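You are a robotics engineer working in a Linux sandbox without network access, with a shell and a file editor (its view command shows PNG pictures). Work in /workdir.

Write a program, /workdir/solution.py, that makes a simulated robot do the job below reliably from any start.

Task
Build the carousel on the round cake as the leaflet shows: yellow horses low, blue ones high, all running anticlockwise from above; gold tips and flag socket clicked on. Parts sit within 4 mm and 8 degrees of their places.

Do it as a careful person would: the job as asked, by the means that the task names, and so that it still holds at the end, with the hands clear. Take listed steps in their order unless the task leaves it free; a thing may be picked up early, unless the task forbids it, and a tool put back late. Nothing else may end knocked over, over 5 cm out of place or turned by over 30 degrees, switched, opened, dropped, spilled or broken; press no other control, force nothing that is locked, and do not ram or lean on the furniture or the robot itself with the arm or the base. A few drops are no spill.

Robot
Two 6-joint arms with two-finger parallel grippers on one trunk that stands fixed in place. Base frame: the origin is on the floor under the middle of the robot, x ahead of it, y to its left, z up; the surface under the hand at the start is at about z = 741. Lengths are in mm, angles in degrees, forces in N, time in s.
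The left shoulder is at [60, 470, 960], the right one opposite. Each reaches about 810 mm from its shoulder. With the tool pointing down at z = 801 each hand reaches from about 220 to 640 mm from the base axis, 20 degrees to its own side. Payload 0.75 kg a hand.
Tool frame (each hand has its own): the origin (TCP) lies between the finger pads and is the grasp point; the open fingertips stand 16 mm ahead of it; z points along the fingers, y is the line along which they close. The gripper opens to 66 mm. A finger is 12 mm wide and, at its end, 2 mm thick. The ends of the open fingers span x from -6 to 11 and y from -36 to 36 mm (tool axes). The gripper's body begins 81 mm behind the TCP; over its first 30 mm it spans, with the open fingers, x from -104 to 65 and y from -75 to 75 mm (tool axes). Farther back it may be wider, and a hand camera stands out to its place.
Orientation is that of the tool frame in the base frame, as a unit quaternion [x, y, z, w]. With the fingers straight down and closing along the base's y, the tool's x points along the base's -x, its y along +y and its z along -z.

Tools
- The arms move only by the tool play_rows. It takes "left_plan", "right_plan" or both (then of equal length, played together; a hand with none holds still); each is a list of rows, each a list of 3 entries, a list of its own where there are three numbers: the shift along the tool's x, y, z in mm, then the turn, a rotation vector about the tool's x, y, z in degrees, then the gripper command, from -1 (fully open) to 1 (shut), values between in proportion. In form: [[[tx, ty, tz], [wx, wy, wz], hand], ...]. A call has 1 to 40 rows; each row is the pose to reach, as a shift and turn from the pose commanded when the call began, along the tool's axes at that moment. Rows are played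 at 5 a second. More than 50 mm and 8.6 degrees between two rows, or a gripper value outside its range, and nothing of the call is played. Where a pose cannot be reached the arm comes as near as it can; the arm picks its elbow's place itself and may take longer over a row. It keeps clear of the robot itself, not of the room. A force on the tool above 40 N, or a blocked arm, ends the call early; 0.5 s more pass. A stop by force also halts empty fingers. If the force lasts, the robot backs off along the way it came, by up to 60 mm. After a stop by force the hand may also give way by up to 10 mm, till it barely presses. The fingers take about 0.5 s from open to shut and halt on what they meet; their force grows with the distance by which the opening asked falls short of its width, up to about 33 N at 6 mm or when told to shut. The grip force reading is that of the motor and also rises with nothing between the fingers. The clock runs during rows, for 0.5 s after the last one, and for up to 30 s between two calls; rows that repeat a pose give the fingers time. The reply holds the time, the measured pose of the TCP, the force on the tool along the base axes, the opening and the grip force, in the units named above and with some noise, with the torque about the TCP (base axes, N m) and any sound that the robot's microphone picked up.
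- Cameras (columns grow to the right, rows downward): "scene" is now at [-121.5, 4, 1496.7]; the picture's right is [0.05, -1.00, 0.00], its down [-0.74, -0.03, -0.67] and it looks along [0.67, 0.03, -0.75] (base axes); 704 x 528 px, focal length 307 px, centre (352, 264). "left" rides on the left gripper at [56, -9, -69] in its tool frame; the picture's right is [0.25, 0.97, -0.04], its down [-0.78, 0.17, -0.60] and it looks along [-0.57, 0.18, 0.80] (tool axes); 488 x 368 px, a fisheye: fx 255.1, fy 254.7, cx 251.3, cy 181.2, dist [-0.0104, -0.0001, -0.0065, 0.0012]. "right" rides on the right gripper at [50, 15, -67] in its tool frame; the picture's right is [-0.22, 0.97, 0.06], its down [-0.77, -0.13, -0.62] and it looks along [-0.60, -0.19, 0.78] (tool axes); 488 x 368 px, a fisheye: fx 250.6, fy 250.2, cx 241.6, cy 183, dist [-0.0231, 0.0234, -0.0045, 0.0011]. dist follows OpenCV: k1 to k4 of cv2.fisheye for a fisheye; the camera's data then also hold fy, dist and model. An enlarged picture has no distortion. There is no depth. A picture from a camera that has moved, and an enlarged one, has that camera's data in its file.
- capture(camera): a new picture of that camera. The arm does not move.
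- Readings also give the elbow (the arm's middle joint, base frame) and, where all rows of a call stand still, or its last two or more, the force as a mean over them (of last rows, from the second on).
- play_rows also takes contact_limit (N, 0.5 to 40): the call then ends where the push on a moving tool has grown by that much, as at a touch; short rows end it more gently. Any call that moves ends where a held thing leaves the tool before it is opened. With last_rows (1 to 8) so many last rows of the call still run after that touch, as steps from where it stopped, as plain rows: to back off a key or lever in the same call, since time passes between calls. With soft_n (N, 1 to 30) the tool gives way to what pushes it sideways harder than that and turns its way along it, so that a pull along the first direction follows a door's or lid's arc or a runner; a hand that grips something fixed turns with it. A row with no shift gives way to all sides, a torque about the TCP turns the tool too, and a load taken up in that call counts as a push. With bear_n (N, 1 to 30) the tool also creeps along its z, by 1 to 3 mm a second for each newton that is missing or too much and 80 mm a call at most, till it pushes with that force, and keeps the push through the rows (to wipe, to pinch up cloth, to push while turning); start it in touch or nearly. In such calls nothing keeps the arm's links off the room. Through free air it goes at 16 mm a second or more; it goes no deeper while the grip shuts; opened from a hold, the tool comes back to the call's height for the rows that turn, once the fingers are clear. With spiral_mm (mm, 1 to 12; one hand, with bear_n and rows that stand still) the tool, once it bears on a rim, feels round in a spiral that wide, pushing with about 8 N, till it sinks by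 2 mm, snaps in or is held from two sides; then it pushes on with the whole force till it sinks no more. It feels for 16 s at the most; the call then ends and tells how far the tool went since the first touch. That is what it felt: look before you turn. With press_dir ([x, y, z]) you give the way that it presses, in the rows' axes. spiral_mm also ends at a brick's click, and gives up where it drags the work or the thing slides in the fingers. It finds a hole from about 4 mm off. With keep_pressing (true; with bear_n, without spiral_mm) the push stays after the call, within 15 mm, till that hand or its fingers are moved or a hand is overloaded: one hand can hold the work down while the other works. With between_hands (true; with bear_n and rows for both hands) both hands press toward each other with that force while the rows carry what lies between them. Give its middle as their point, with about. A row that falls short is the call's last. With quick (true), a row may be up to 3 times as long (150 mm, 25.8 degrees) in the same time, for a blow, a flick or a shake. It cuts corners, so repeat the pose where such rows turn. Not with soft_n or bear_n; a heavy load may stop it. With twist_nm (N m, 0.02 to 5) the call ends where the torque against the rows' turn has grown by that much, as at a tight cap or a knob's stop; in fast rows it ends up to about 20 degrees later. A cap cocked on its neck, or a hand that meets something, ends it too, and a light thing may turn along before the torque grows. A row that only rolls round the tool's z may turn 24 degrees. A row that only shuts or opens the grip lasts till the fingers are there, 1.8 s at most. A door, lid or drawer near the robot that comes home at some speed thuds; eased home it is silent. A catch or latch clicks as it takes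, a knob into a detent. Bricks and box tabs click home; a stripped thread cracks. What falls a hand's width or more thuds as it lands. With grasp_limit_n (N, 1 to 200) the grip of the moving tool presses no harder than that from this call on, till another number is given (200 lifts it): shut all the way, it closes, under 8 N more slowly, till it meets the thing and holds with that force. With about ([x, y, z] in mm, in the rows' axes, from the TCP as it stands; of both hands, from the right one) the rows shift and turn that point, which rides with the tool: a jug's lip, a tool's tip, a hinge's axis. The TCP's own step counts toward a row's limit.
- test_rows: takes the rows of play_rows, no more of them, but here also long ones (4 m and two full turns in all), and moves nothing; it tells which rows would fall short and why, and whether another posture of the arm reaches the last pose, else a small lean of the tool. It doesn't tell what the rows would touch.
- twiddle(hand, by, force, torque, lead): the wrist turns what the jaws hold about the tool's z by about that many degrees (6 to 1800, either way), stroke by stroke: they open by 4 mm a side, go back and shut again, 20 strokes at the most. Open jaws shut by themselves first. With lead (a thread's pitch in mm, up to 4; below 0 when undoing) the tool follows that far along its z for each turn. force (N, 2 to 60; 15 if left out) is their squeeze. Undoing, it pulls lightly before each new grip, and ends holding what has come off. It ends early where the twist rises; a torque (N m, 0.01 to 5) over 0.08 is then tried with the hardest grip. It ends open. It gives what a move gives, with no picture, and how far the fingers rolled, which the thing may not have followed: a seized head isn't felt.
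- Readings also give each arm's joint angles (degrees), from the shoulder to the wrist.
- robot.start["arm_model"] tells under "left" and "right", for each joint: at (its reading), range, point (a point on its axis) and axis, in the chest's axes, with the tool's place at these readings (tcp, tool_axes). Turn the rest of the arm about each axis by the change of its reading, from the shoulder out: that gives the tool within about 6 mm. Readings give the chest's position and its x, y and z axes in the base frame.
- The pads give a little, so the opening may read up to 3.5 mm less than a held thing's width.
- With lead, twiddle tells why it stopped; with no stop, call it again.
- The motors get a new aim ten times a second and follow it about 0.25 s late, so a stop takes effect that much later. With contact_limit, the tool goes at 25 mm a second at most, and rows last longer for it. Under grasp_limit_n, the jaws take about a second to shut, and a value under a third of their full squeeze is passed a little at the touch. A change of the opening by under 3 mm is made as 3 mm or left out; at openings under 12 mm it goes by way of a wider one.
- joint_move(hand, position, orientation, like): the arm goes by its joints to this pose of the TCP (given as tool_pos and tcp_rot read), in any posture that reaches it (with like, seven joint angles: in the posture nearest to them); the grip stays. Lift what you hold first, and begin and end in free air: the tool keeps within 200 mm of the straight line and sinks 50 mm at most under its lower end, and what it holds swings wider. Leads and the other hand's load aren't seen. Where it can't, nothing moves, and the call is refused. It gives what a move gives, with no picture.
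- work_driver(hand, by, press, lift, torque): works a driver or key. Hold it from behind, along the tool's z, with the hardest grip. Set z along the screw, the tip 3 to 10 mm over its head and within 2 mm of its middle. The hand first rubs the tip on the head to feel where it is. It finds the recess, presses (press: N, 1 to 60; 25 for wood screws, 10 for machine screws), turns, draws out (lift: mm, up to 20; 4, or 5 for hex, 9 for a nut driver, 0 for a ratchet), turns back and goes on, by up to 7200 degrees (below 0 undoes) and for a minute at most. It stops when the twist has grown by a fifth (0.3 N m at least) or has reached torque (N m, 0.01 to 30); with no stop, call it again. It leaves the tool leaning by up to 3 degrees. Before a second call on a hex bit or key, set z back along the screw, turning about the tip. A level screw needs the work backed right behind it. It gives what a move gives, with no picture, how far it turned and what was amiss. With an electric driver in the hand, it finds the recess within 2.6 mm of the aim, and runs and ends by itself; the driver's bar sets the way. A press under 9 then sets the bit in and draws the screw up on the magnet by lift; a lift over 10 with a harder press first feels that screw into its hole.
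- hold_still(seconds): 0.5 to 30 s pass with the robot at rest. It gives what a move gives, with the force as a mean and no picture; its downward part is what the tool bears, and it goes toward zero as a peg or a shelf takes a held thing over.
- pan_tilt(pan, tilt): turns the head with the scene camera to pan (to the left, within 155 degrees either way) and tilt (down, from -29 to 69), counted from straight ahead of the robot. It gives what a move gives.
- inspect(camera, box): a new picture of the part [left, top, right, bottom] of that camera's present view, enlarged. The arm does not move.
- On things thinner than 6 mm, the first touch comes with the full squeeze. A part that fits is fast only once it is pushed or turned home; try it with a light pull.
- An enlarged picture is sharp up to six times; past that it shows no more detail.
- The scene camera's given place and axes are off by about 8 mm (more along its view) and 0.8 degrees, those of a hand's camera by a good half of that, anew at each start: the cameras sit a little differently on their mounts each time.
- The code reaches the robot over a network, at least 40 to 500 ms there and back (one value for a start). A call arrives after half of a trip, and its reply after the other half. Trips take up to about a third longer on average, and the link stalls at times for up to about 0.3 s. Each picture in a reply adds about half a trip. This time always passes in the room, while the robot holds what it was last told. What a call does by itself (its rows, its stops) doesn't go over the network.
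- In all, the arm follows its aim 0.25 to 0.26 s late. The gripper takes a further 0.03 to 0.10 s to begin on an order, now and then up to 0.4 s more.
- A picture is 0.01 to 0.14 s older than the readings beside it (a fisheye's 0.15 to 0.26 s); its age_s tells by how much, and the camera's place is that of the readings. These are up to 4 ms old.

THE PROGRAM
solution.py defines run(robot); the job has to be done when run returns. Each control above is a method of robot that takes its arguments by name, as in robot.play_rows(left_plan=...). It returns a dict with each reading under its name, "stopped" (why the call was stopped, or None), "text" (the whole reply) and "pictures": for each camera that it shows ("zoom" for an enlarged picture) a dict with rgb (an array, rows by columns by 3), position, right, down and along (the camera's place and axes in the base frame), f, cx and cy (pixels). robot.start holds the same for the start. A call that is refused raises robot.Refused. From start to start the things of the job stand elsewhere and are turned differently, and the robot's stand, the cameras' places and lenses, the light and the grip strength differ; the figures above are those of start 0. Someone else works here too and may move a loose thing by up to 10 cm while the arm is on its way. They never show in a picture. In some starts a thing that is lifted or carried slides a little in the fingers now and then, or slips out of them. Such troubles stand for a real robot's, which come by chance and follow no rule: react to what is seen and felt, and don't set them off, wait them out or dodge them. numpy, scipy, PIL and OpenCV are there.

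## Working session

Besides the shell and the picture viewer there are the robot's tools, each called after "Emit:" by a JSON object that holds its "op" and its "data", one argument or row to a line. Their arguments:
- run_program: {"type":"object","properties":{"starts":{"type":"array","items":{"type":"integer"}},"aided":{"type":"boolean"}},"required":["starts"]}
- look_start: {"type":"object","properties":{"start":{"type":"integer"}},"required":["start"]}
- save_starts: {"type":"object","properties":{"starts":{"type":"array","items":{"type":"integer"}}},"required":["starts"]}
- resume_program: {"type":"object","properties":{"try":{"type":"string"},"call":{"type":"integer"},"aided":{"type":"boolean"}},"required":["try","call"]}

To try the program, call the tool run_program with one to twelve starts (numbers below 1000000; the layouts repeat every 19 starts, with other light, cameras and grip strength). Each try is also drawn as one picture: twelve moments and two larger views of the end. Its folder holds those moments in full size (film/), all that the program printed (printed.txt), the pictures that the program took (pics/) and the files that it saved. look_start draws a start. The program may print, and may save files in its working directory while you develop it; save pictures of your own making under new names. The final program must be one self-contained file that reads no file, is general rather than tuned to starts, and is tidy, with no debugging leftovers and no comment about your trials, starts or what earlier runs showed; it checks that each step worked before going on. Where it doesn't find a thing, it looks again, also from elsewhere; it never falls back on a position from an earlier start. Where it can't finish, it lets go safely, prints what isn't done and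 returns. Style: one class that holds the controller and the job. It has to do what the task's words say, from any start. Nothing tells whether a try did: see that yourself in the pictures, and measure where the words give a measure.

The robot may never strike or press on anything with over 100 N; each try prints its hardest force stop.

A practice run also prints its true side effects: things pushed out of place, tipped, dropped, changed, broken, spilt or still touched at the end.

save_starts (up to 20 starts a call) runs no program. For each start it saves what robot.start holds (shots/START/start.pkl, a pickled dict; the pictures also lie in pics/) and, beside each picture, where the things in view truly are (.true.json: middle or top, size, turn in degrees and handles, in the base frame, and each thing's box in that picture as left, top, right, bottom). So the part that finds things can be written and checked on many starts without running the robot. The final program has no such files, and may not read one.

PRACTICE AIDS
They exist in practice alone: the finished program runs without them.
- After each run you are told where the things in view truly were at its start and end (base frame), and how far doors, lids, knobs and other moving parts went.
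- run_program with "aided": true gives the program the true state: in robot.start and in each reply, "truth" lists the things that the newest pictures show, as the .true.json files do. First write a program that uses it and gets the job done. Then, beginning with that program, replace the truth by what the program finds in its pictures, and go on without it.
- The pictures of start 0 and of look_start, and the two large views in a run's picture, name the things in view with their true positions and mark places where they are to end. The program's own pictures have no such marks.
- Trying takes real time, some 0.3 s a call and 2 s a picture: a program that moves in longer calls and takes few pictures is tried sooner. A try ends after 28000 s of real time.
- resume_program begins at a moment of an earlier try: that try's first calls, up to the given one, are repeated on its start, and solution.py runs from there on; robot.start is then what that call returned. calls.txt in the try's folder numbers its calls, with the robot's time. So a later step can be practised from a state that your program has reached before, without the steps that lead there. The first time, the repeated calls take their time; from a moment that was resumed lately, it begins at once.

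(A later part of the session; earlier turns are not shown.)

```bash
cd /workdir; ls; ls src dev runs; wc -l src/*.py; cat dev/mk.sh; cat dev/xa.py; cat dev/dbg.py
```

```text
__pycache__
dev
pics
runs
shots
solution.py
src
start0
tmp
dev:
a1.py
a2.py
c1.py
c2.py
c3.py
c4.py
c5.py
c6.py
c7.py
dbg.py
e1.py
e2.py
e3.py
e4.py
e5.py
ed.py
f1.py
f2.py
f3.py
f4.py
f5.py
f6.py
g1.py
g2.py
g3.py
kin0.py
mk.sh
mont.py
p1.py
pl.py
s1.py
sf.py
t1.py
t10.py
t12.py
t2.py
t3.py
t4.py
t5.py
t6.py
t7.py
t8.py
t9.py
trial.py
u.py
v1.py
v2.py
w.py
x1.py
x2.py
x3.py
x4.py
x5.py
x6.py
x7.py
x8.py
x9.py
xa.py

runs:
002_start0
003_start0
004_start0
005_start0
005_start1
006_start0
007_start0
008_start0
009_start19
009_start20
009_start21
009_start22
009_start23
009_start24
009_start25
009_start26
009_start27
009_start28
010_start29
010_start30
010_start31
010_start32
010_start33
010_start34
010_start35
010_start36
010_start37
011_start19
011_start20
012_start20
013_start27
014_start27
015_start27
016_start27
017_start27
018_start27
019_start27
020_start27
021_start27
022_start27
023_start27
024_start27
025_start27
026_start27

src:
a_geom.py
b_pics.py
c_shapes.py
d_fit.py
e_room.py
f_holds.py
m_ctl.py
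n_travel.py
o_survey.py
p_plan.py
q_work.py
z_run.py
  158 src/a_geom.py
  134 src/b_pics.py
  101 src/c_shapes.py
  205 src/d_fit.py
   56 src/e_room.py
   28 src/f_holds.py
  260 src/m_ctl.py
  103 src/n_travel.py
  152 src/o_survey.py
  170 src/p_plan.py
  222 src/q_work.py
    3 src/z_run.py
 1592 total
#!/bin/sh
cd /workdir; cat src/[a-y]_*.py dev/dbg.py dev/$1.py > solution.py; python -m py_compile solution.py
def experiment(c):
    c.prepare(); Spy.log=1; checkpoint(c,'ready'); go(c,c.seats)

# ======== development wrapper
import pickle, time, traceback
np.set_printoptions(precision=2,suppress=True,linewidth=200)
LOG=[]
import builtins; _out=open('debug.txt','w'); NOTES=[]
def print(*a,**k):
    t=' '.join(map(str,a)); _out.write(t+'\n'); _out.flush()
    if not t.startswith((' ','==','CHECK')) or 'STOP' in t or ('SOUND' in t and 'snap' not in t): NOTES.append(f'{Spy.me.n} '+t.strip()[:110])
def keep(tag,**k):
    if tag=='fit': pickle.dump(k,open('fit_%04d.pkl'%k['n'],'ab'))
    else: LOG.append((tag,k))
def thing(r,name): return [t for t in r['truth'] if name in t['name']]
class Spy:
    def __init__(s,robot): s.r=robot; s.start=robot.start; s.Refused=robot.Refused; s.n=0; s.last=None; Spy.me=s
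    def __getattr__(s,name):
        def f(**k):
            s.n+=1; r=getattr(s.r,name)(**k)
            if r.get('pictures'): s.last=r
            for ln in r['text'].splitlines():
                if any(w in ln.lower() for w in('sound','heard')): print('  SOUND',s.n,ln[:150])
            if r.get('stopped'): print('  STOP',s.n,r['stopped'])
            return r
        return f
def run(robot):
    try:
        if robot.start['t']>1: c=Carousel.__new__(Carousel); c.robot=Spy(robot)
        else: c=Carousel(Spy(robot))
        experiment(c)
    except Exception: print(' '+traceback.format_exc()); print(traceback.format_exc().splitlines()[-1])
    finally: pickle.dump(LOG,open('log.pkl','wb')); open('notes.txt','w').write('\n'.join(NOTES)+'\n'); builtins.print(len(NOTES),'notes')
_mv=make_view
def make_view(picture,T,balance=1.0):
    v=_mv(picture,T,balance); v.raw=dict(jpg=cv2.imencode('.jpg',np.asarray(picture['rgb'],np.uint8),[1,97,7,0x111111])[1],f=picture['f'],cx=picture['cx'],cy=picture['cy']); v.balance=balance; return v
def pv(v): return (v.raw,v.T.copy(),v.balance)

_fo=fit_outlines
def fit_outlines(pairs,freedoms,others,**k):
    if not getattr(Spy,'log',0) or __import__('sys')._getframe(1).f_code.co_name!='observe': return _fo(pairs,freedoms,others,**k)
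    vs={id(v):v for v,_ in pairs}; st=[(v,v.rgb,v.tones) for v in vs.values()]
    for v in vs.values(): v.rgb=v.tones=None
    keep('fit',n=Spy.me.n,blob=pickle.dumps((pairs,freedoms,others,k)))
    for v,a,b in st: v.rgb,v.tones=a,b
    return _fo(pairs,freedoms,others,**k)
def checkpoint(c,tag):
    pickle.dump({k:v for k,v in c.__dict__.items() if k!='robot'},open(f'state_{c.robot.n}.pkl','wb')); print('CHECKPOINT',tag,c.robot.n,c.reply['t'])
def restore(c,run,n):
    c.__dict__.update(pickle.load(open(f'/workdir/runs/{run}/state_{n}.pkl','rb'))); c.robot.n=n; q=[a.T for a in c.arms]; c.take_readings(c.robot.start); print('replay differs',[norm(a.T[:3,3]-T[:3,3]).round(2) for a,T in zip(c.arms,q)])
def truth(c,name,near):
    t=thing(c.robot.last,name); t=t and min(t,key=lambda t:norm(np.array(t['centre'])-near)); return t and (t['centre'],t['tilt'],t['yaw'],t['foot_top_z'])
def mid(c,p): return apply(p.T,(c.skins[p.kind].min(0)+c.skins[p.kind].max(0))/2)
def lean(T): return np.degrees(T[:2,2])

_pl=Carousel.play
def _play(c,arm,commands,**o):
    q0,c0=arm.q,arm.command; r=_pl(c,arm,commands,**o)
    keep('play',n=c.robot.n,h=arm.hand,q0=q0,c0=c0,cmd=np.array(commands),q=arm.q,trim=arm.trim,fr=arm.friction,held=arm.held and arm.held.kind,by=traceback.extract_stack()[-2].name,F=c.reply[arm.hand+'_contact_force'],M=c.reply[arm.hand+'_ft_torque'],w=arm.opening,text=c.reply['text']); return r
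Carousel.play=_play
def refresh(c):
    parts=c.parts; c.build_models(); c.parts=parts; old=c.seats; c.list_seats()
    for a,b in zip(old,c.seats): b.part=a.part
    for p in parts: p.pieces=c.shapes[p.kind]
def after(name):
    def deco(g):
        f=getattr(Carousel,name)
        def w(c,*a,**k):
            t=time.process_time(); r=f(c,*a,**k); c._cpu=time.process_time()-t; g(c,r,*a,**k); return r
        setattr(Carousel,name,w)
    return deco
@after('choose')
def _(c,r,seat): print('==',c.robot.n,seat.kind,r[1].arm.hand,'cost %.1f'%r[1].cost,'tilt',r[1].hold.tilt,'at',r[0].T[:3,3].round(),'cpu %.1f'%c._cpu)
@after('survey')
def _(c,r,*a):
    m={k:c.missing(k) for k in KIT if c.missing(k)}
    if m or c._cpu>8: print(' survey',c.robot.n,m,'cpu %.1f'%c._cpu)
@after('take')
def _(c,r,p,reach): print(' took',c.robot.n,reach.arm.opening,difference(reach.arm.grasp@reach.hold.T@PAD,PAD).round(1))
@after('look_at_joint')
def _(c,r,seat,reach): print('  j',c.robot.n,r.round(1),lean(reach.arm.held.T).round(1),c.qualities.ravel().round(1))
@after('press')
def _(c,r,arm): print('  press',c.robot.n,c.clicked,' '.join('%d,%d,%d@%.1f'%(*k['F'],tool_pose(arm.hand,k['q'])[2,3]%100) for t,k in LOG[-10:] if t=='play' and k['by']=='press'))
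@after('check_seat')
def _(c,r,seat,p): print('  end',c.robot.n,c.error.round(1),c.qualities.ravel().round(1),'truth' in c.robot.last and truth(c,p.kind.split()[-1],mid(c,p)))
@after('review')
def _(c,r):
    for s,q in zip([s for s in c.seats if s.part],c.qualities): print('  rev',s.kind,difference(s.part.T,s.T).round(1),q.round(1))
@after('put_down')
def _(c,r,arm,T): print('  down',c.robot.n,T[:3,3].round(),T[2,2].round(1))
def judge(c):
    r=c.robot.inspect(camera='scene',box=[200,100,520,340]); T=r.get('truth',[]); C=[t for t in T if 'cake' in t['name']]
    if not C: return
    C=C[0]; o=[]
    for t in T:
        d=np.array(t['centre'])-C['centre']
        if t is not C and norm(d[:2])<110: o.append('%s r%.0f a%.0f z%.0f t%d'%(t['name'].split()[-1][:4],norm(d[:2]),wrapped(bearing(d)-C['yaw']-45,90),d[2],t['tilt'])+(' y%.0f'%wrapped(t['yaw']-C['yaw']-45*('horse' in t['name']),90) if t['name'].split()[-1] in('horse','flag','canopy') else ''))
    print(' JUDGE',' | '.join(o))
def go(c,seats):
    for s in seats:
        if not s.part and s.guide.part and not any(a.held and a.held.kind!=s.kind for a in c.arms):
            try: c.fill(s)
            except RuntimeError as e:
                print('GAVE UP',e); checkpoint(c,'fail')
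                if s.kind in('column','pole','canopy') or 'spacer' in s.kind: break
            else: checkpoint(c,s.kind)
    c.clear_hands(); c.review(); judge(c); print('DONE',sum(bool(s.part) for s in c.seats),c.reply['t'])
```

```bash
cd /workdir; cat src/a_geom.py src/b_pics.py src/c_shapes.py
```

```text
"""Builds the carousel on the cake with two soft arms, guided by their cameras."""
from itertools import product
from types import SimpleNamespace as Record

import cv2
import numpy as np
from numpy.linalg import inv, norm
from scipy import ndimage
from scipy.optimize import least_squares, linear_sum_assignment
from scipy.spatial import ConvexHull
from scipy.spatial.distance import cdist
from scipy.spatial.transform import Rotation


def require(condition, trouble):
    if not condition:
        raise RuntimeError(trouble)


def without(things, *left_out):
    return [thing for thing in things if not any(thing is other for other in left_out)]


# ---------------------------------------------------------------- poses (4 x 4; mm, degrees)

UP = np.array([0.0, 0.0, 1.0])


def pose(axes=np.eye(3), place=(0, 0, 0)):
    T = np.eye(4)
    T[:3, :3], T[:3, 3] = axes, place
    return T


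def shift(x=0.0, y=0.0, z=0.0):
    return pose(place=(x, y, z))


def turn(axis, angle):
    i, j = {"x": (1, 2), "y": (2, 0), "z": (0, 1)}[axis]
    c, s = np.cos(np.radians(angle)), np.sin(np.radians(angle))
    T = np.eye(4)
    T[i, i], T[i, j], T[j, i], T[j, j] = c, -s, s, c
    return T


def apply(T, points):
    return np.asarray(points, float) @ T[:3, :3].T + T[:3, 3]


def nudged(T, step):
    """T shifted by step[:3] and turned about its own origin by step[3:], in the outer frame."""
    return pose(Rotation.from_rotvec(step[3:], degrees=True).as_matrix() @ T[:3, :3], T[:3, 3] + step[:3])


def difference(A, B):
    """The step that nudges B onto A."""
    return np.r_[A[:3, 3] - B[:3, 3], Rotation.from_matrix(A[:3, :3] @ B[:3, :3].T).as_rotvec(degrees=True)]


def unit(v):
    return v / (norm(v, axis=-1, keepdims=True) + 1e-12)


def frame(z, x):
    """The rotation whose z axis is z and whose x axis is nearest to x."""
    z = unit(np.asarray(z, float))
    y = unit(np.cross(z, x))
    return pose(np.column_stack([np.cross(y, z), y, z]))


def bearing(v):
    return np.degrees(np.arctan2(v[1], v[0]))


def wrapped(angle, period=360):
    return (angle + period / 2) % period - period / 2


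def circle(radius, z, angles):
    a = np.radians(angles)
    return np.stack(np.broadcast_arrays(radius * np.cos(a), radius * np.sin(a), z), -1)


# ---------------------------------------------------------------- the arms

HANDS = ("left", "right")
SHOULDER = {"left": np.array([60, 470, 960.0]), "right": np.array([60, -470, 960.0])}
JOINT_SIGN = {"left": np.array([-1, 1, 1, -1, 1, -1.0]), "right": np.ones(6)}
UPPER_ARM, FOREARM, WRIST_TO_TCP, ELBOW_BEND = 305.85, 300.0, 199.75, 11.227
JOINT_LOW = np.array([-120, -85, 24, -165, 10, -170])
JOINT_HIGH = np.array([120, 67, 165, 165, 121, 170])
FRICTION = np.array([0.27, 0.58, 0.62, 0.24, 0.17, 0.37])
STIFFNESS = np.radians([70, 228, 235, 50, 95, 10])  # N m per degree
PARKED = np.array([0, -35, 110, 0, 100, 0.0])


def links(hand, q):
    """The frames at the shoulder, the elbow, the wrist and the TCP."""
    shoulder = shift(*SHOULDER[hand]) @ turn("z", q[0])
    elbow = shoulder @ turn("y", q[1] + ELBOW_BEND) @ shift(z=UPPER_ARM) @ turn("y", q[2] - ELBOW_BEND)
    wrist = elbow @ shift(z=FOREARM) @ turn("z", q[3])
    return shoulder, elbow, wrist, wrist @ turn("y", q[4]) @ shift(z=WRIST_TO_TCP) @ turn("z", q[5])


def tool_pose(hand, q):
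    return links(hand, q)[3]


def jacobian(hand, q):
    """The tool's step for one degree of each joint."""
    shoulder, elbow, wrist, tool = links(hand, q)
    joints = [(shoulder, 2), (shoulder, 1), (elbow, 1), (wrist, 2), (wrist, 1), (tool, 2)]
    axes = np.array([T[:3, i] for T, i in joints])
    levers = np.array([tool[:3, 3] - T[:3, 3] for T, _ in joints])
    return np.c_[np.radians(np.cross(axes, levers)), axes].T


def joints_for(hand, T):
    """The joint angles for a tool pose; beyond its reach the arm is stretched out."""
    w = T[:3, 3] - T[:3, 2] * WRIST_TO_TCP - SHOULDER[hand]
    fold = np.arccos(np.clip((w @ w - UPPER_ARM ** 2 - FOREARM ** 2) / (2 * UPPER_ARM * FOREARM), -1, 1))
    lean = np.arctan2(np.hypot(w[0], w[1]), w[2]) - np.arctan2(FOREARM * np.sin(fold), UPPER_ARM + FOREARM * np.cos(fold))
    M = (turn("z", bearing(w)) @ turn("y", np.degrees(lean + fold))).T @ T
    wrist = np.arctan2(M[1, 2], M[0, 2]), np.arccos(np.clip(M[2, 2], -1, 1)), np.arctan2(M[2, 1], -M[2, 0])
    return np.degrees([np.arctan2(w[1], w[0]), lean, fold, *wrist]) + [0, -ELBOW_BEND, ELBOW_BEND, 0, 0, 0]


def joint_room(q):
    """How many degrees the tightest joint is from the end of its working range; those of a stretched elbow count half."""
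    return min(((q - JOINT_LOW) * [1, 1, 0.5, 1, 1, 1]).min(), (JOINT_HIGH - q).min())


def sag(hand, q):
    """How far the arm's own weight turns each joint beyond its command."""
    shoulder, elbow, wrist, tool = links(hand, q)
    out = shoulder[:3, 0]
    upper, fore, tip = np.sin(np.radians(q[1] + ELBOW_BEND)), elbow[:3, 2] @ out, tool[:3, 2] @ out
    moment = np.cross(tool[:3, 2] - 0.2 * tool[:3, 0], -UP)
    return np.array([0, 0.85 * upper + 0.6 * fore + 0.25 * tip, 0.55 * fore + 0.33 * tip,
                     0.6 * moment @ wrist[:3, 2], 0.5 * moment @ wrist[:3, 1], 0])


# What parts the readings from the truth: joint offsets, joint gains, flex, lean of the base, set of the hand.
FLAW_SPREAD = np.r_[1, 0.7, 0.7, 2, 1.2, 2, [0.3] * 6, 0.1, 0.3, 0.3, [0.7] * 3, [0.3] * 3]


def true_pose(hand, q, flaws):
    bent = q + flaws[:6] + flaws[6:12] * np.radians(q - [0, 0, 90, 0, 70, 0]) + flaws[12] * sag(hand, q)
    base = shift(*SHOULDER[hand]) @ turn("x", flaws[13]) @ turn("y", flaws[14]) @ shift(*-SHOULDER[hand])
    return base @ tool_pose(hand, bent) @ nudged(np.eye(4), flaws[15:])


JOINT_PLAY = np.array([0.1, 0.08, 0.08, 0.25, 0.08, 0.25])
# Views of the cake for the calibration: swing from the line of the shoulder, dip, distance, roll.
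CALIBRATION_VIEWS = [(0, 45, 380, 0), (0, 35, 450, 0), (-25, 40, 420, -50), (-25, 48, 370, 40), (0, 50, 340, 110), (25, 45, 370, 60),
                     (25, 40, 400, -30), (0, 50, 340, -90), (-30, 45, 290, 0), (0, 42, 240, 0), (30, 45, 290, 0)]


# ---------------------------------------------------------------- pictures

def tones_of(rgb):
    """Log red/green, log blue/green and log brightness: the first two hardly change with the shade."""
    log = np.log(rgb)
    return np.stack([log[..., 0] - log[..., 1], log[..., 2] - log[..., 1], np.log(rgb.mean(-1))], -1)


def make_view(picture, T, balance=1.0):
    """A pinhole picture, white-balanced, with the pose T of its camera."""
    rgb = (cv2.GaussianBlur(np.asarray(picture["rgb"], np.float32), (0, 0), 0.7) + 4) * np.float32(balance)
    return Record(rgb=rgb, tones=tones_of(rgb), T=T, f=picture["f"], size=np.array(rgb.shape[1::-1]),
                  centre=np.array([picture["cx"], picture["cy"]]) - 0.5)


def camera_pose(picture):
    axes = np.column_stack([picture["right"], picture["down"], picture["along"]])
    return pose(Rotation.from_matrix(axes).as_matrix(), picture["position"])


def project(view, points, T=None):
    X = apply(inv(view.T if T is None else T), points)
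    return view.centre + view.f * X[..., :2] / np.maximum(X[..., 2:], 1)


def on_level(view, pixels, z):
    """The points at height z that lie behind these pixels."""
    xy = (np.asarray(pixels, float) - view.centre) / view.f
    rays = np.concatenate([xy, np.ones_like(xy[..., :1])], -1) @ view.T[:3, :3].T
    return view.T[:3, 3] + rays * (z - view.T[2, 3]) / np.minimum(rays[..., 2:], -1e-3)


def in_picture(view, pixels, border=0):
    return np.all((pixels > border) & (pixels < view.size - 1 - border), -1)


def sample(image, pixels):
    return cv2.remap(image, np.asarray(pixels, np.float32), None, cv2.INTER_LINEAR, borderMode=cv2.BORDER_REPLICATE)


def patch(reach, step):
    """A square grid of points in the x-y plane."""
    a = np.arange(-round(reach / step), round(reach / step) + 1) * step
    return np.dstack([*np.meshgrid(a, a), np.zeros((len(a), len(a)))])


def band_mean(image, inner, outer, step):
    """For every grid point, the mean over the ring between two radii around it."""
    r = norm(patch(outer + step, step), axis=2)
    kernel = np.clip((outer - r) / step + 0.5, 0, 1) * np.clip((r - inner) / step + 0.5, 0, 1)
    return cv2.filter2D(image, -1, (kernel / kernel.sum()).astype(np.float32))


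def crest(values, index):
    """Where the parabola through a peak and its two neighbours has its top, counted from the peak."""
    a, b, c = (np.take_along_axis(values, np.expand_dims(index + k, -1), -1)[..., 0] for k in (-1, 0, 1))
    return np.clip(0.5 * (c - a) / np.maximum(2 * b - a - c, 1e-9), -0.5, 0.5)


# ---------------------------------------------------------------- the cake (origin: middle of its top)

CAKE_HEIGHT, BOARD_HEIGHT, POLE_CIRCLE, CANOPY_DISC = 70.5, 24.4, 62.0, 5.7
RINGS = circle(POLE_CIRCLE, 0.0, np.arange(4) * 90)
DOTS = circle(97.8, np.tile([-21, -34.4], 16), np.arange(32) * 11.25)


def ring_response(tones, step):
    return band_mean(tones[..., 0], 4.4, 6.3, step) - band_mean(tones[..., 0], 6.9, 8.8, step)


def find_rings(view, cake, scale):
    """The pixels of the four ringed holes, in the order of RINGS, from a rough pose of the cake."""
    grid = patch(170, 1)
    pixels = project(view, apply(cake, grid * scale))
    tones = sample(view.tones, pixels)
    dark = band_mean(tones[..., 2], 4.4, 8, 1) - band_mean(tones[..., 2], -1, 2.5, 1)
    around = band_mean(tones[..., 0], 8, 16, 1)
    mint = np.clip((np.median(around) - around) / (np.median(around) - np.percentile(around, 5)), 0, 1)
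    rings = np.minimum(ring_response(tones, 1) + 0.03, 0.4 * dark) * mint * in_picture(view, pixels)
    rows, columns = np.nonzero((rings == ndimage.maximum_filter(rings, 15)) & (rings > 0.03))
    strongest = np.argsort(-rings[rows, columns])[:12]
    spots = grid[rows, columns][strongest] @ [1, 1j, 0]
    corners, worst_gap = None, 14
    for a, b in product(spots, spots):
        if 74 < abs(b - a) < 102:
            square = np.array([a, b, b + 1j * (b - a), a + 1j * (b - a)])
            gaps = abs(square[:, None] - spots)
            if gaps.min(1).max() < worst_gap:
                worst_gap = gaps.min(1).max()
                corners = np.roll(gaps.argmin(1), -np.argmax((square - square.mean()).real))
    return None if corners is None else pixels[rows, columns][strongest[corners]]


def find_marks(view, cake, scale):
    """The rings and pink dots that lie near where the cake's pose puts them: their model points and pixels."""
    step = 0.4
    grid = patch(14, step)
    near = norm(grid, axis=2) < 4.5
    eye = apply(inv(cake), view.T[:3, 3]) / scale
    facing = np.sum(unit(eye - DOTS) * unit(DOTS * [1, 1, 0]), 1) > 0.3
    points, pixels = [], []
    for point in np.r_[RINGS, DOTS[facing]]:
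        plane = np.eye(4) if point[2] == 0 else frame(eye - point, UP)
        T = cake @ shift(*point * scale) @ plane
        tones = sample(view.tones, project(view, apply(T, grid * scale)))
        response = ring_response(tones, step) if point[2] == 0 else (
            band_mean(tones[..., 0], -1, 2, step) - band_mean(tones[..., 0], 2.4, 4, step)) / 2
        row, column = np.unravel_index(np.argmax(response * near), near.shape)
        spot = grid[row, column] + step * np.array([crest(response[row], column), crest(response[:, column], row), 0])
        pixel = project(view, apply(T, spot * scale))
        if response[row, column] > 0.04 and norm(spot) < 4 and in_picture(view, pixel, 8):
            points.append(point)
            pixels.append(pixel)
    return np.reshape(points, (-1, 3)), np.reshape(pixels, (-1, 2))


def sight_cake(view, cake, scale):
    """The cake's marks in a picture whose camera pose is only roughly known, and the pose that they imply."""
    points, pixels = RINGS, find_rings(view, cake, scale)
    if pixels is None:
        return None

    def misfit(step):
        return (project(view, apply(nudged(cake, step), points * scale)) - pixels).ravel()

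    step = np.zeros(6)
    for again in (True, True, False):
        step = least_squares(lambda s: np.r_[misfit(s) * 3, s[3:5] / 4], step, loss="soft_l1").x
        if again:
            points, pixels = find_marks(view, nudged(cake, step), scale)
    good = norm(misfit(step).reshape(-1, 2), axis=1) < 0.7
    return Record(view=view, points=points[good], pixels=pixels[good], cake=nudged(cake, step)) if good.sum() >= 7 else None


# ---------------------------------------------------------------- shapes: lists of coloured convex pieces

def solid(colour, points):
    hull = ConvexHull(points)
    return Record(colour=colour, points=hull.points[hull.vertices], planes=np.unique(hull.equations.round(4), axis=0))


def lathe(colour, *profile, sides=32):
    """A round piece from (radius, height) pairs."""
    return solid(colour, np.concatenate([circle(r, z, np.arange(sides) * 360 / sides) for r, z in profile]))


def slab(colour, thickness, *corners):
    """A flat upright piece from (x, height) pairs."""
    return solid(colour, [(x, side * thickness / 2, z) for x, z in corners for side in (-1, 1)])


def block(colour, xs, ys, zs):
    return solid(colour, list(product(xs, ys, zs)))


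def bore(radius, place, colour="dark"):
    """The mouth of an upright hole, or a ring round it: it is seen from above and hides nothing."""
    return Record(colour=colour, points=circle(radius, 0.0, np.arange(0, 360, 15)) + place, planes=None)


def resized(pieces, scale):
    return [Record(colour=p.colour, points=p.points * scale, planes=None if p.planes is None else p.planes * [1, 1, 1, scale])
            for p in pieces]


# Body, neck, head, ear, tail and legs, each between two discs (x, height, radius); the horse runs along x.
HORSE_LIMBS = [((-11.5, 17.9, 8.6), (10.5, 17.7, 8.5)), ((12, 22, 6.1), (18.7, 33.6, 4.9)), ((17.9, 36, 4), (26.6, 30.2, 4.1)),
               ((16, 39.2, 1.6), (15.3, 42.7, 1.5)), ((-18, 21.7, 2.7), (-25.6, 22.6, 2.7)), ((-25.6, 22.6, 2.7), (-28.5, 14, 2.7)),
               ((-13.2, 12, 2.7), (-17, 5.4, 2.8)), ((-17, 5.4, 2.7), (-23.7, 2.8, 2.8)),
               ((13.8, 13.5, 2.8), (20.9, 10.5, 2.9)), ((20.9, 10.5, 2.7), (21.9, 3.6, 2.7))]


def horse_shape(colour):
    limbs = [np.concatenate([circle(r, 0, np.arange(0, 360, 30))[:, :2] + (x, z) for x, z, r in discs]) for discs in HORSE_LIMBS]
    return [slab(colour, 12.3, *corners) for corners in limbs] + [lathe(colour, (6, 0), (6, 29)), bore(3.6, (0, 0, 28.5))]


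def spacer_shape(colour, height):
    return [lathe(colour, (7.6, 0), (8.1, 0.5), (8.1, height - 0.5), (7.6, height)), bore(3.6, (0, 0, height - 0.5))]


SHAPES = {
    "column": [lathe("white", (6, 0), (7.6, 3), (7.6, 33.6)), lathe("striped", (13.5, 33.6), (13.5, 125)),
               lathe("white", (3.8, 125), (3.8, 176), (2.2, 179.6))],
    "pole": [lathe("gold", (1.4, 0), (2.85, 2.8), (2.85, 139.7), (1.4, 142.5), sides=24)],
    "short spacer": spacer_shape("orange", 13.3),
    "tall spacer": spacer_shape("purple", 32.3),
    "yellow horse": horse_shape("yellow"),
    "blue horse": horse_shape("blue"),
    "canopy": [lathe("pink", (75.7, 0), (75.7, CANOPY_DISC), sides=48), lathe("striped", (49, CANOPY_DISC), (13.3, 26)),
               lathe("white", (13.3, 26), (13.3, 41.8)), bore(4.6, (0, 0, 41.5)), *[bore(4.2, ring + CANOPY_DISC * UP) for ring in RINGS]],
    "tip": [lathe("gold", (7.55, 0), (7.55, 7.8), (7.1, 12.3), (2.85, 16.15))],
    "socket": [lathe("gold", (12.35, 0), (12.35, 15.2)), lathe("gold", (8.5, 15.2), (8.5, 29.8), (8, 30.4)), bore(2.1, (0, 0, 29.9))],
    "flag": [lathe("white", (0.8, 0), (1.65, 2), (1.65, 33.3), sides=16),
             *[slab("red", 4.5, (-7.7, z), (13.8, z), (9.1, 43.2), (-7.7, 43.2)) for z in (33.3, 53.1)]],
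}

FINGER = np.array([*product((-2.5, 7.5), (0, 1.8), [16]), *product((-29.7, 28.5), [7.4], [-60]), *product((-22.5, 21), [31.5], [-51]),
                   *product((-20, 20), (8, 31.5), [-81])])
HAND_BLOCKS = [((-20, 20), (-74, 74), (-102, -79)), ((-38, 22), (-32, 32), (-140, -88)),
               ((-110, -38), (-22, 22), (-140, -99)), ((-25, 25), (-30, 30), (-225, -140))]


def finger_shape(opening):
    return [solid("dark", (FINGER + [0, opening / 2, 0]) * [1, side, 1]) for side in (-1, 1)]


def palm_shape(mount):
    """The hand behind the fingers, and its small camera on a stalk."""
    y = 13 * np.sign(mount[1, 3])
    camera = apply(pose(mount[:3, :3], (53, y, -82)), list(product((-9, 9), repeat=3)))
    return [block("dark", *sides) for sides in HAND_BLOCKS + [((20, 48), (y - 5, y + 5), (-94, -80))]] + [solid("dark", camera)]


CAKE_SHAPE = [lathe("mint", (100, -CAKE_HEIGHT), (100, -1.5)), lathe("white", (116, -CAKE_HEIGHT), (116, 12 - CAKE_HEIGHT))]
STAND_SHAPE = [block("dark", (-100, 188), (-620, 620), (0, 838)),
               *[solid("dark", lathe("dark", (105, -900), (105, 60)).points + place) for place in SHOULDER.values()]]

BOARD_SHAPE = [block("wood", (-137.7, 137.7), (-114, 114), (-BOARD_HEIGHT, 0))]
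BOARD_ROWS = (-85.5, -28.5, 28.5, 85.5)
# Of the left and the right board: the holes that parts stand in, and the pegs (x, y, height).
BOARD_HOLES = ([("pole", 109.4, y) for y in BOARD_ROWS], [("column", -52.3, 80.7), ("flag", -52.3, -80.7)])
BOARD_PEGS = ([(38, y, 9) for y in BOARD_ROWS] + list(product((-34, -104.5), (-57, 57), [16])), [])
BOARD_HOLE_DEPTH = 19.2

# How many there are of each part; the large ones come first, since they explain most of a picture.
KIT = {"column": 1, "canopy": 1, "pole": 4, "flag": 1, "blue horse": 2, "yellow horse": 2, "socket": 1,
       "tall spacer": 2, "short spacer": 2, "tip": 4}
LOOKALIKES = {"short spacer": "tip", "tip": "short spacer"}


def is_round(kind):
    return "horse" not in kind and kind != "flag"
```

```bash
cd /workdir; cat src/d_fit.py src/e_room.py src/f_holds.py
```

```text
# ---------------------------------------------------------------- fitting shapes to the outlines in pictures

# Hue (the bearing of the first two tones), its spread, and the saturations at which a colour begins and is certain.
HUES = {"gold": (-82, 17, 0.25, 1.0), "yellow": (-84, 8, 0.2, 0.9), "orange": (-60, 6, 0.35, 1.1), "wood": (-62, 6, 0.08, 0.4),
        "red": (-12, 8, 0.3, 0.9), "pink": (24, 10, 0.08, 0.45), "purple": (57, 8, 0.15, 0.55), "blue": (140, 8, 0.1, 0.45)}
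NEIGHBOUR_HUES = {"gold": "orange", "orange": "gold"}


def share_of(colour, tones):
    """From 0 to 1: how surely these tones are of that colour."""
    hue, spread, begins, certain = HUES[colour]
    c, s = np.cos(np.radians(hue)), np.sin(np.radians(hue))
    along, across = c * tones[..., 0] + s * tones[..., 1], c * tones[..., 1] - s * tones[..., 0]
    tint = along - 2.5 * np.maximum(abs(across) - 0.08 - np.radians(spread) * along, 0)
    return np.clip((tint - begins) / (certain - begins), 0, 1)


def crossed(piece, eye, points, margin, beyond):
    """Which lines from the eye to the points (or on past them) run through the piece, grown by the margin."""
    height = piece.planes[:, :3] @ eye + piece.planes[:, 3] - margin
    slope = (points - eye) @ piece.planes[:, :3].T + 1e-9
    t = -height / slope
    enters, leaves = np.where(slope < 0, t, 0).max(1), np.where(slope > 0, t, np.inf).min(1)
    return enters < np.minimum(leaves, np.inf if beyond else 1)


def hidden(eye, points, bodies, margin=0.7):
    covered = np.zeros(len(points), bool)
    for body in bodies:
        back = inv(body.T)
        for piece in body.pieces:
            if piece.planes is not None:
                covered |= crossed(piece, apply(back, eye), apply(back, points), margin, False)
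    return covered


def outline(view, body, others):
    """The visible points of a body's outline (in its own frame), their outward normals and their colours."""
    eye = apply(inv(body.T), view.T[:3, 3])
    spacing = np.clip(0.6 * view.f / norm(eye), 2.5, 6)
    found = []
    for piece in body.pieces:
        corners = project(view, apply(body.T, piece.points))
        loop = cv2.convexHull(corners.astype(np.float32), returnPoints=False)[:, 0]
        sides = corners[np.roll(loop, -1)] - corners[loop]
        ends = np.r_[0, np.cumsum(norm(sides, axis=1) + 1e-6)]
        side, t = np.divmod(np.interp(np.arange(0, ends[-1], spacing), ends, np.arange(len(ends))), 1)
        side = side.astype(int)
        points = piece.points[loop[side]] * (1 - t[:, None]) + piece.points[np.roll(loop, -1)[side]] * t[:, None]
        seen = in_picture(view, project(view, apply(body.T, points)), 4)
        is_bore = piece.planes is None
        if is_bore:
            seen &= unit(eye - points)[:, 2] > 0.2
        for other in body.pieces:
            if other is not piece and other.planes is not None:
                seen[seen] = ~crossed(other, eye, points[seen], -0.7 if is_bore else 0.3, not is_bore)
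        found.append((points[seen], unit(sides[side[seen], ::-1] * [1, -1]), np.full(seen.sum(), piece.colour)))
    points, normals, colours = (np.concatenate(column) for column in zip(*found))
    seen = ~hidden(view.T[:3, 3], apply(body.T, points), [other for other in others if other is not body])
    return points[seen], normals[seen], colours[seen]


def edge_scores(view, pixels, normals, colours, reach):
    """Along each normal, from -reach to reach: how much each pixel looks like the edge, and the bare gradient."""
    lines = pixels[:, None] + np.arange(-reach - 4, reach + 5)[:, None] * normals[:, None]
    rgb = np.mean([sample(view.rgb, lines + k * normals[:, None, ::-1] * [1, -1]) for k in (-1.2, 0, 1.2)], 0)
    gradient = norm(np.gradient(rgb, axis=1) / ndimage.maximum_filter1d(rgb, 9, axis=1), axis=2)[:, 4:-4]
    tones = tones_of(ndimage.uniform_filter1d(rgb, 3, axis=1))
    inside, outside = tones[:, 2:-6], tones[:, 6:-2]
    fits = np.zeros_like(gradient)
    for colour in set(colours):
        a, b = inside[colours == colour], outside[colours == colour]
        if colour == "dark":
            fit = (b[..., 2] - a[..., 2]) / 0.3
        elif colour in HUES:
            fit = (share_of(colour, a) - share_of(colour, b)) / 0.25
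        else:
            fit = np.clip(2 - norm(a[..., :2], axis=2) / 0.25, 0, 1) * np.clip(0.8 + a[..., 2] - b[..., 2], 0, 1)
            if colour == "striped":
                fit = np.maximum(fit, (share_of("pink", a) - share_of("pink", b)) / 0.25)
        fits[colours == colour] = np.clip(fit, 0, 1)
    return fits * gradient ** 2 / (gradient ** 2 + 0.06 ** 2), gradient


def freedom(things, pivot, mm, degrees):
    """The things may be off, all together, by about so much along and about the pivot's axes."""
    return Record(things=things, pivot=pivot, spread=np.r_[np.broadcast_to(mm, 3), np.broadcast_to(degrees, 3)])


def sensitivity(trace, freedoms):
    """How many pixels each outline point moves outward for one spread of each freedom."""
    view = trace.view
    world = apply(trace.body.T, trace.points)
    X = apply(inv(view.T), world)
    pull = np.c_[trace.normals, -np.sum(trace.normals * X[:, :2], 1) / X[:, 2]] * view.f / X[:, 2:] @ view.T[:3, :3].T
    columns = []
    for free in freedoms:
        sign = any(thing is trace.body for thing in free.things) - any(thing is view for thing in free.things)
        axes = free.pivot[:3, :3]
        columns.append(sign * free.spread * np.c_[pull @ axes, np.radians(np.cross(world - free.pivot[:3, 3], pull)) @ axes])
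    return np.hstack(columns)


def best_displacement(scores, J):
    """Searches, coarse to fine, for the motion of the outline that lays it best on the scored edges."""
    rng = np.random.default_rng(0)
    U, size, _ = np.linalg.svd(J, full_matrices=False)
    # The few points that alone tell of a motion, like the end of a rod, are heard more often.
    leverage = U ** 2 @ (size > 5) + 1 / len(U)
    chosen = np.searchsorted(np.cumsum(leverage), (np.arange(160) + 0.5) / 160 * leverage.sum())
    modes, scores = (U * size)[chosen, :6], scores[chosen]
    reach, rows = scores.shape[1] // 2, np.arange(len(scores))
    best, root = np.zeros(6), 1.3 * np.eye(6)
    for count in (3000, 1500, 800, 500, 400, 400):
        blur = max(0.8, 0.22 * np.sqrt(np.mean(np.sum((modes @ root) ** 2, 1))))
        field = ndimage.gaussian_filter1d(ndimage.maximum_filter1d(scores, 2 * int(blur) + 1, axis=1), blur, axis=1)
        field[:, [0, -1]] = 0
        tries = best + np.r_[np.zeros((1, 6)), rng.standard_normal((count, 6))] @ root.T
        columns = np.clip(np.rint(tries @ modes.T).astype(int) + reach, 0, 2 * reach)
        elite = tries[np.argsort(0.004 * np.sum(tries ** 2, 1) - field[rows, columns].mean(1))[:30]]
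        best, root = elite[0], np.linalg.cholesky(1.3 * np.cov(elite.T) + 1e-6 * np.eye(6))
    return (U * size)[:, :6] @ best


def trace_outline(view, body, others, freedoms, search):
    """Pairs a body's outline with the edges of a picture: near by, or after a search through its freedoms."""
    points, normals, colours = outline(view, body, others)
    trace = Record(view=view, body=body, points=points, normals=normals, count=len(points), quality=0.0)
    if len(points) < 12:
        return trace
    pixels = project(view, apply(body.T, points))
    pixels_per_mm = view.f / np.mean(apply(inv(view.T) @ body.T, points)[:, 2])
    trace.noise = np.hypot(0.35, 0.08 * pixels_per_mm)
    window = 1.2 + 1.5 * trace.noise
    J = sensitivity(trace, freedoms) if search else np.zeros((1, 1))
    reach = int(min(3 * norm(J, axis=1).max() + 2 * window + 2, 160))
    scores, gradient = edge_scores(view, pixels, normals, colours, reach)
    expected = best_displacement(scores, J) if search else np.zeros(len(points))
    scores = scores * (gradient == ndimage.maximum_filter1d(gradient, 3, axis=1))
    scores = scores * np.exp(-0.5 * ((np.arange(-reach, reach + 1) - expected[:, None]) / window) ** 2)
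    edge = np.clip(np.argmax(scores * np.sqrt(gradient), 1), 1, 2 * reach - 1)
    trace.weights = np.clip(scores[np.arange(len(edge)), edge] / 0.25 - 0.4, 0, 1)
    trace.levels = np.sum(pixels * normals, 1) + edge - reach + crest(gradient, edge)
    trace.quality = trace.weights.mean()
    return trace


def misfit_of(trace):
    return np.sum(project(trace.view, apply(trace.body.T, trace.points)) * trace.normals, 1) - trace.levels


def fit_outlines(pairs, freedoms, others, enough=0.4):
    """Moves bodies and views within their freedoms until the outlines of the (view, body) pairs lie on edges.

    Gives the traces, each with its quality from 0 to 1, and the covariance of the freedoms in spreads."""
    origins = [(thing, thing.T) for free in freedoms for thing in free.things]
    x = np.zeros(6 * len(freedoms))
    for search in (True, False, False):
        traces = [trace_outline(view, body, others, freedoms, search) for view, body in pairs]
        for tolerance in (100, 4, 2) if search else (2, 1.5):
            information, slope = np.eye(len(x)), x.copy()
            for trace in traces:
                if trace.quality > enough:
                    misfit, J = misfit_of(trace), sensitivity(trace, freedoms)
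                    weights = trace.weights / (1 + (misfit / (tolerance * trace.noise)) ** 2)
                    weights = weights / trace.noise ** 2 / max(1, trace.count / 40)
                    # The whole outline may be seen a little too wide or too narrow.
                    weighted = J * weights[:, None] - np.outer(weights, weights @ J) / (weights.sum() + 2 / trace.noise ** 2)
                    information += weighted.T @ J
                    slope += weighted.T @ misfit
            x -= np.linalg.solve(information, slope)
            for thing, T in origins:
                thing.T = T
            for free, step in zip(freedoms, x.reshape(-1, 6)):
                for thing in free.things:
                    thing.T = free.pivot @ nudged(np.eye(4), step * free.spread) @ inv(free.pivot) @ thing.T
    return traces, inv(information)


def silhouette(view, body, shade):
    """The body painted into an empty picture; shade(piece) gives each piece's value."""
    image = np.zeros(view.size[::-1], np.float32)
    for piece in body.pieces:
        corners = cv2.convexHull(np.float32(project(view, apply(body.T, piece.points))))
        cv2.fillConvexPoly(image, np.int32(np.clip(corners, -1e4, 1e4) * 8), float(shade(piece)), shift=3)
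    return image


def best_overlay(view, share, body, colour, reach):
    """The shift in pixels at which the painted body is most like the map of a colour, and how like it is."""
    support = cv2.dilate(silhouette(view, body, lambda piece: 1), np.ones((9, 9), np.uint8))
    x, y, width, height = cv2.boundingRect(np.uint8(support))
    if min(width, height) < 10:
        return 0.0, np.zeros(2)
    painted = silhouette(view, body, lambda piece: {colour: 1, "striped": 0.4, "dark": 0.6}.get(piece.colour, 0))
    weights = support[y:y + height, x:x + width] / support.sum()
    painted = painted[y:y + height, x:x + width] - np.sum(painted * support) / support.sum()
    window = np.pad(share, reach)[y:y + height + 2 * reach, x:x + width + 2 * reach]
    both, mean, square = (cv2.matchTemplate(a, b, cv2.TM_CCORR)
                          for a, b in ((window, weights * painted), (window, weights), (window ** 2, weights)))
    likeness = both / np.sqrt(np.sum(weights * painted ** 2) * (square - mean ** 2 + 0.02) + 1e-9)
    _, best, _, place = cv2.minMaxLoc(likeness)
    return best, np.array(place) - reach


# ---------------------------------------------------------------- free space, as a map of heights

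CELL, MAP_CORNER, MAP_SIZE = 1.5, np.array([-60.0, -800.0]), np.array([680, 1070])
MARGINS = (0, 1.5, 3, 4.5, 6, 9, 13.5)
ARM_GAP = 50


def skin(pieces, spacing):
    """Points spread over the surface of the pieces."""
    found = []
    for piece in pieces:
        if piece.planes is not None:
            for triangle in piece.points[ConvexHull(piece.points).simplices]:
                n = int(1.5 * norm(triangle - triangle[[1, 2, 0]], axis=1).max() / spacing) + 1
                found.append(np.array([(i, j, n - i - j) for i in range(n + 1) for j in range(n + 1 - i)]) / n @ triangle)
    points = np.concatenate([piece.points for piece in pieces] + found)
    return points[np.unique(np.floor(points / spacing), axis=0, return_index=True)[1]]


def cells_of(points):
    return np.clip(np.rint((points[..., :2] - MAP_CORNER) / CELL).astype(int), 0, MAP_SIZE - 1)


def height_map(bodies, ground):
    """The ground's heights with the bodies standing on it."""
    heights = np.array(np.broadcast_to(ground, MAP_SIZE), np.float32, order="C")
    for body in bodies:
        for piece in body.pieces:
            if piece.planes is None:
                continue
            cells = cells_of(apply(body.T, piece.points))
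            window = tuple(slice(low, high + 1) for low, high in zip(cells.min(0), cells.max(0)))
            x, y = (index * CELL + corner for index, corner in zip(np.ogrid[window], MAP_CORNER))
            bottom, top = -np.inf, np.inf
            for a, b, c, d in piece.planes @ inv(body.T):
                if c < 0:
                    bottom = np.maximum(bottom, (a * x + b * y + d) / (1e-6 - c))
                else:
                    top = np.minimum(top, -(a * x + b * y + d) / (1e-6 + c))
            heights[window] = np.maximum(heights[window], np.where(top >= bottom, top, 0))
    return heights


def with_margins(heights):
    """One map for each of the MARGINS, with everything grown by that much."""
    discs = [np.uint8(norm(patch(margin, CELL), axis=2) <= margin + 0.3) for margin in MARGINS]
    return np.dstack([cv2.dilate(heights, disc) + margin for disc, margin in zip(discs, MARGINS)])


def clearance(maps, points):
    """The widest margin that all the points keep; below zero where they are inside something."""
    i, j = cells_of(points).T
    kept = np.sum(np.all(maps[i, j] < points[:, 2:], 0))
    return MARGINS[kept - 1] if kept else -1.0



# ---------------------------------------------------------------- how the parts are held, and where they go

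PAD = shift(2.5, 0, 9)
TILTS = (-30, -15, 0, 15, 25, 32, 38, 44, 50, 55, 60, 66)
HORSE_HOLDS = [(x, z, 12.3, (0, 180)) for x, z in ((0, 22), (-10, 21), (12, 24))]
# Where the pads take a part: x, height, its width there, and the azimuths from which the fingers may come.
HOLDS = {"column": [(0, 108, 27, [0])], "pole": [(0, z, 5.7, [0]) for z in (112, 133)],
         "short spacer": [(0, 11, 16.2, [0])], "tall spacer": [(0, 25, 16.2, [0])],
         "yellow horse": HORSE_HOLDS, "blue horse": HORSE_HOLDS, "canopy": [(0, 37, 26.6, range(0, 360, 10))],
         "tip": [(0, 11, 15.1, [0])], "socket": [(0, 26, 17, [0])], "flag": [(0, 45, 4.5, (0, 180))]}
CLICKED = ("tip", "socket")
SQUEEZE = {"canopy": 4.5, "tip": 40, "socket": 40}
HOVER = 45
HOLE_DEPTH, CANOPY_LEVEL, TIP_DEPTH, FLAG_DEPTH = 33.4, 91.4, 9.0, 13.0


def holds_of(kind, scale):
    """All ways to hold a part, each with the tool's pose in the part's frame."""
    return [Record(T=shift(x * scale, 0, z * scale) @ turn("z", azimuth) @ turn("y", 180 - tilt) @ inv(PAD),
                   width=width * scale, tilt=tilt, cost=0.3 * rank + ((tilt - 40) / 25) ** 2)
            for rank, (x, z, width, azimuths) in enumerate(HOLDS[kind]) for azimuth in azimuths for tilt in TILTS]


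def alike_poses(kind, T):
    """The poses in which a part looks the same as in T."""
    return [T @ turn("z", yaw) for yaw in range(0, 360, 180 if kind == "canopy" else 10 if is_round(kind) else 360)]
```

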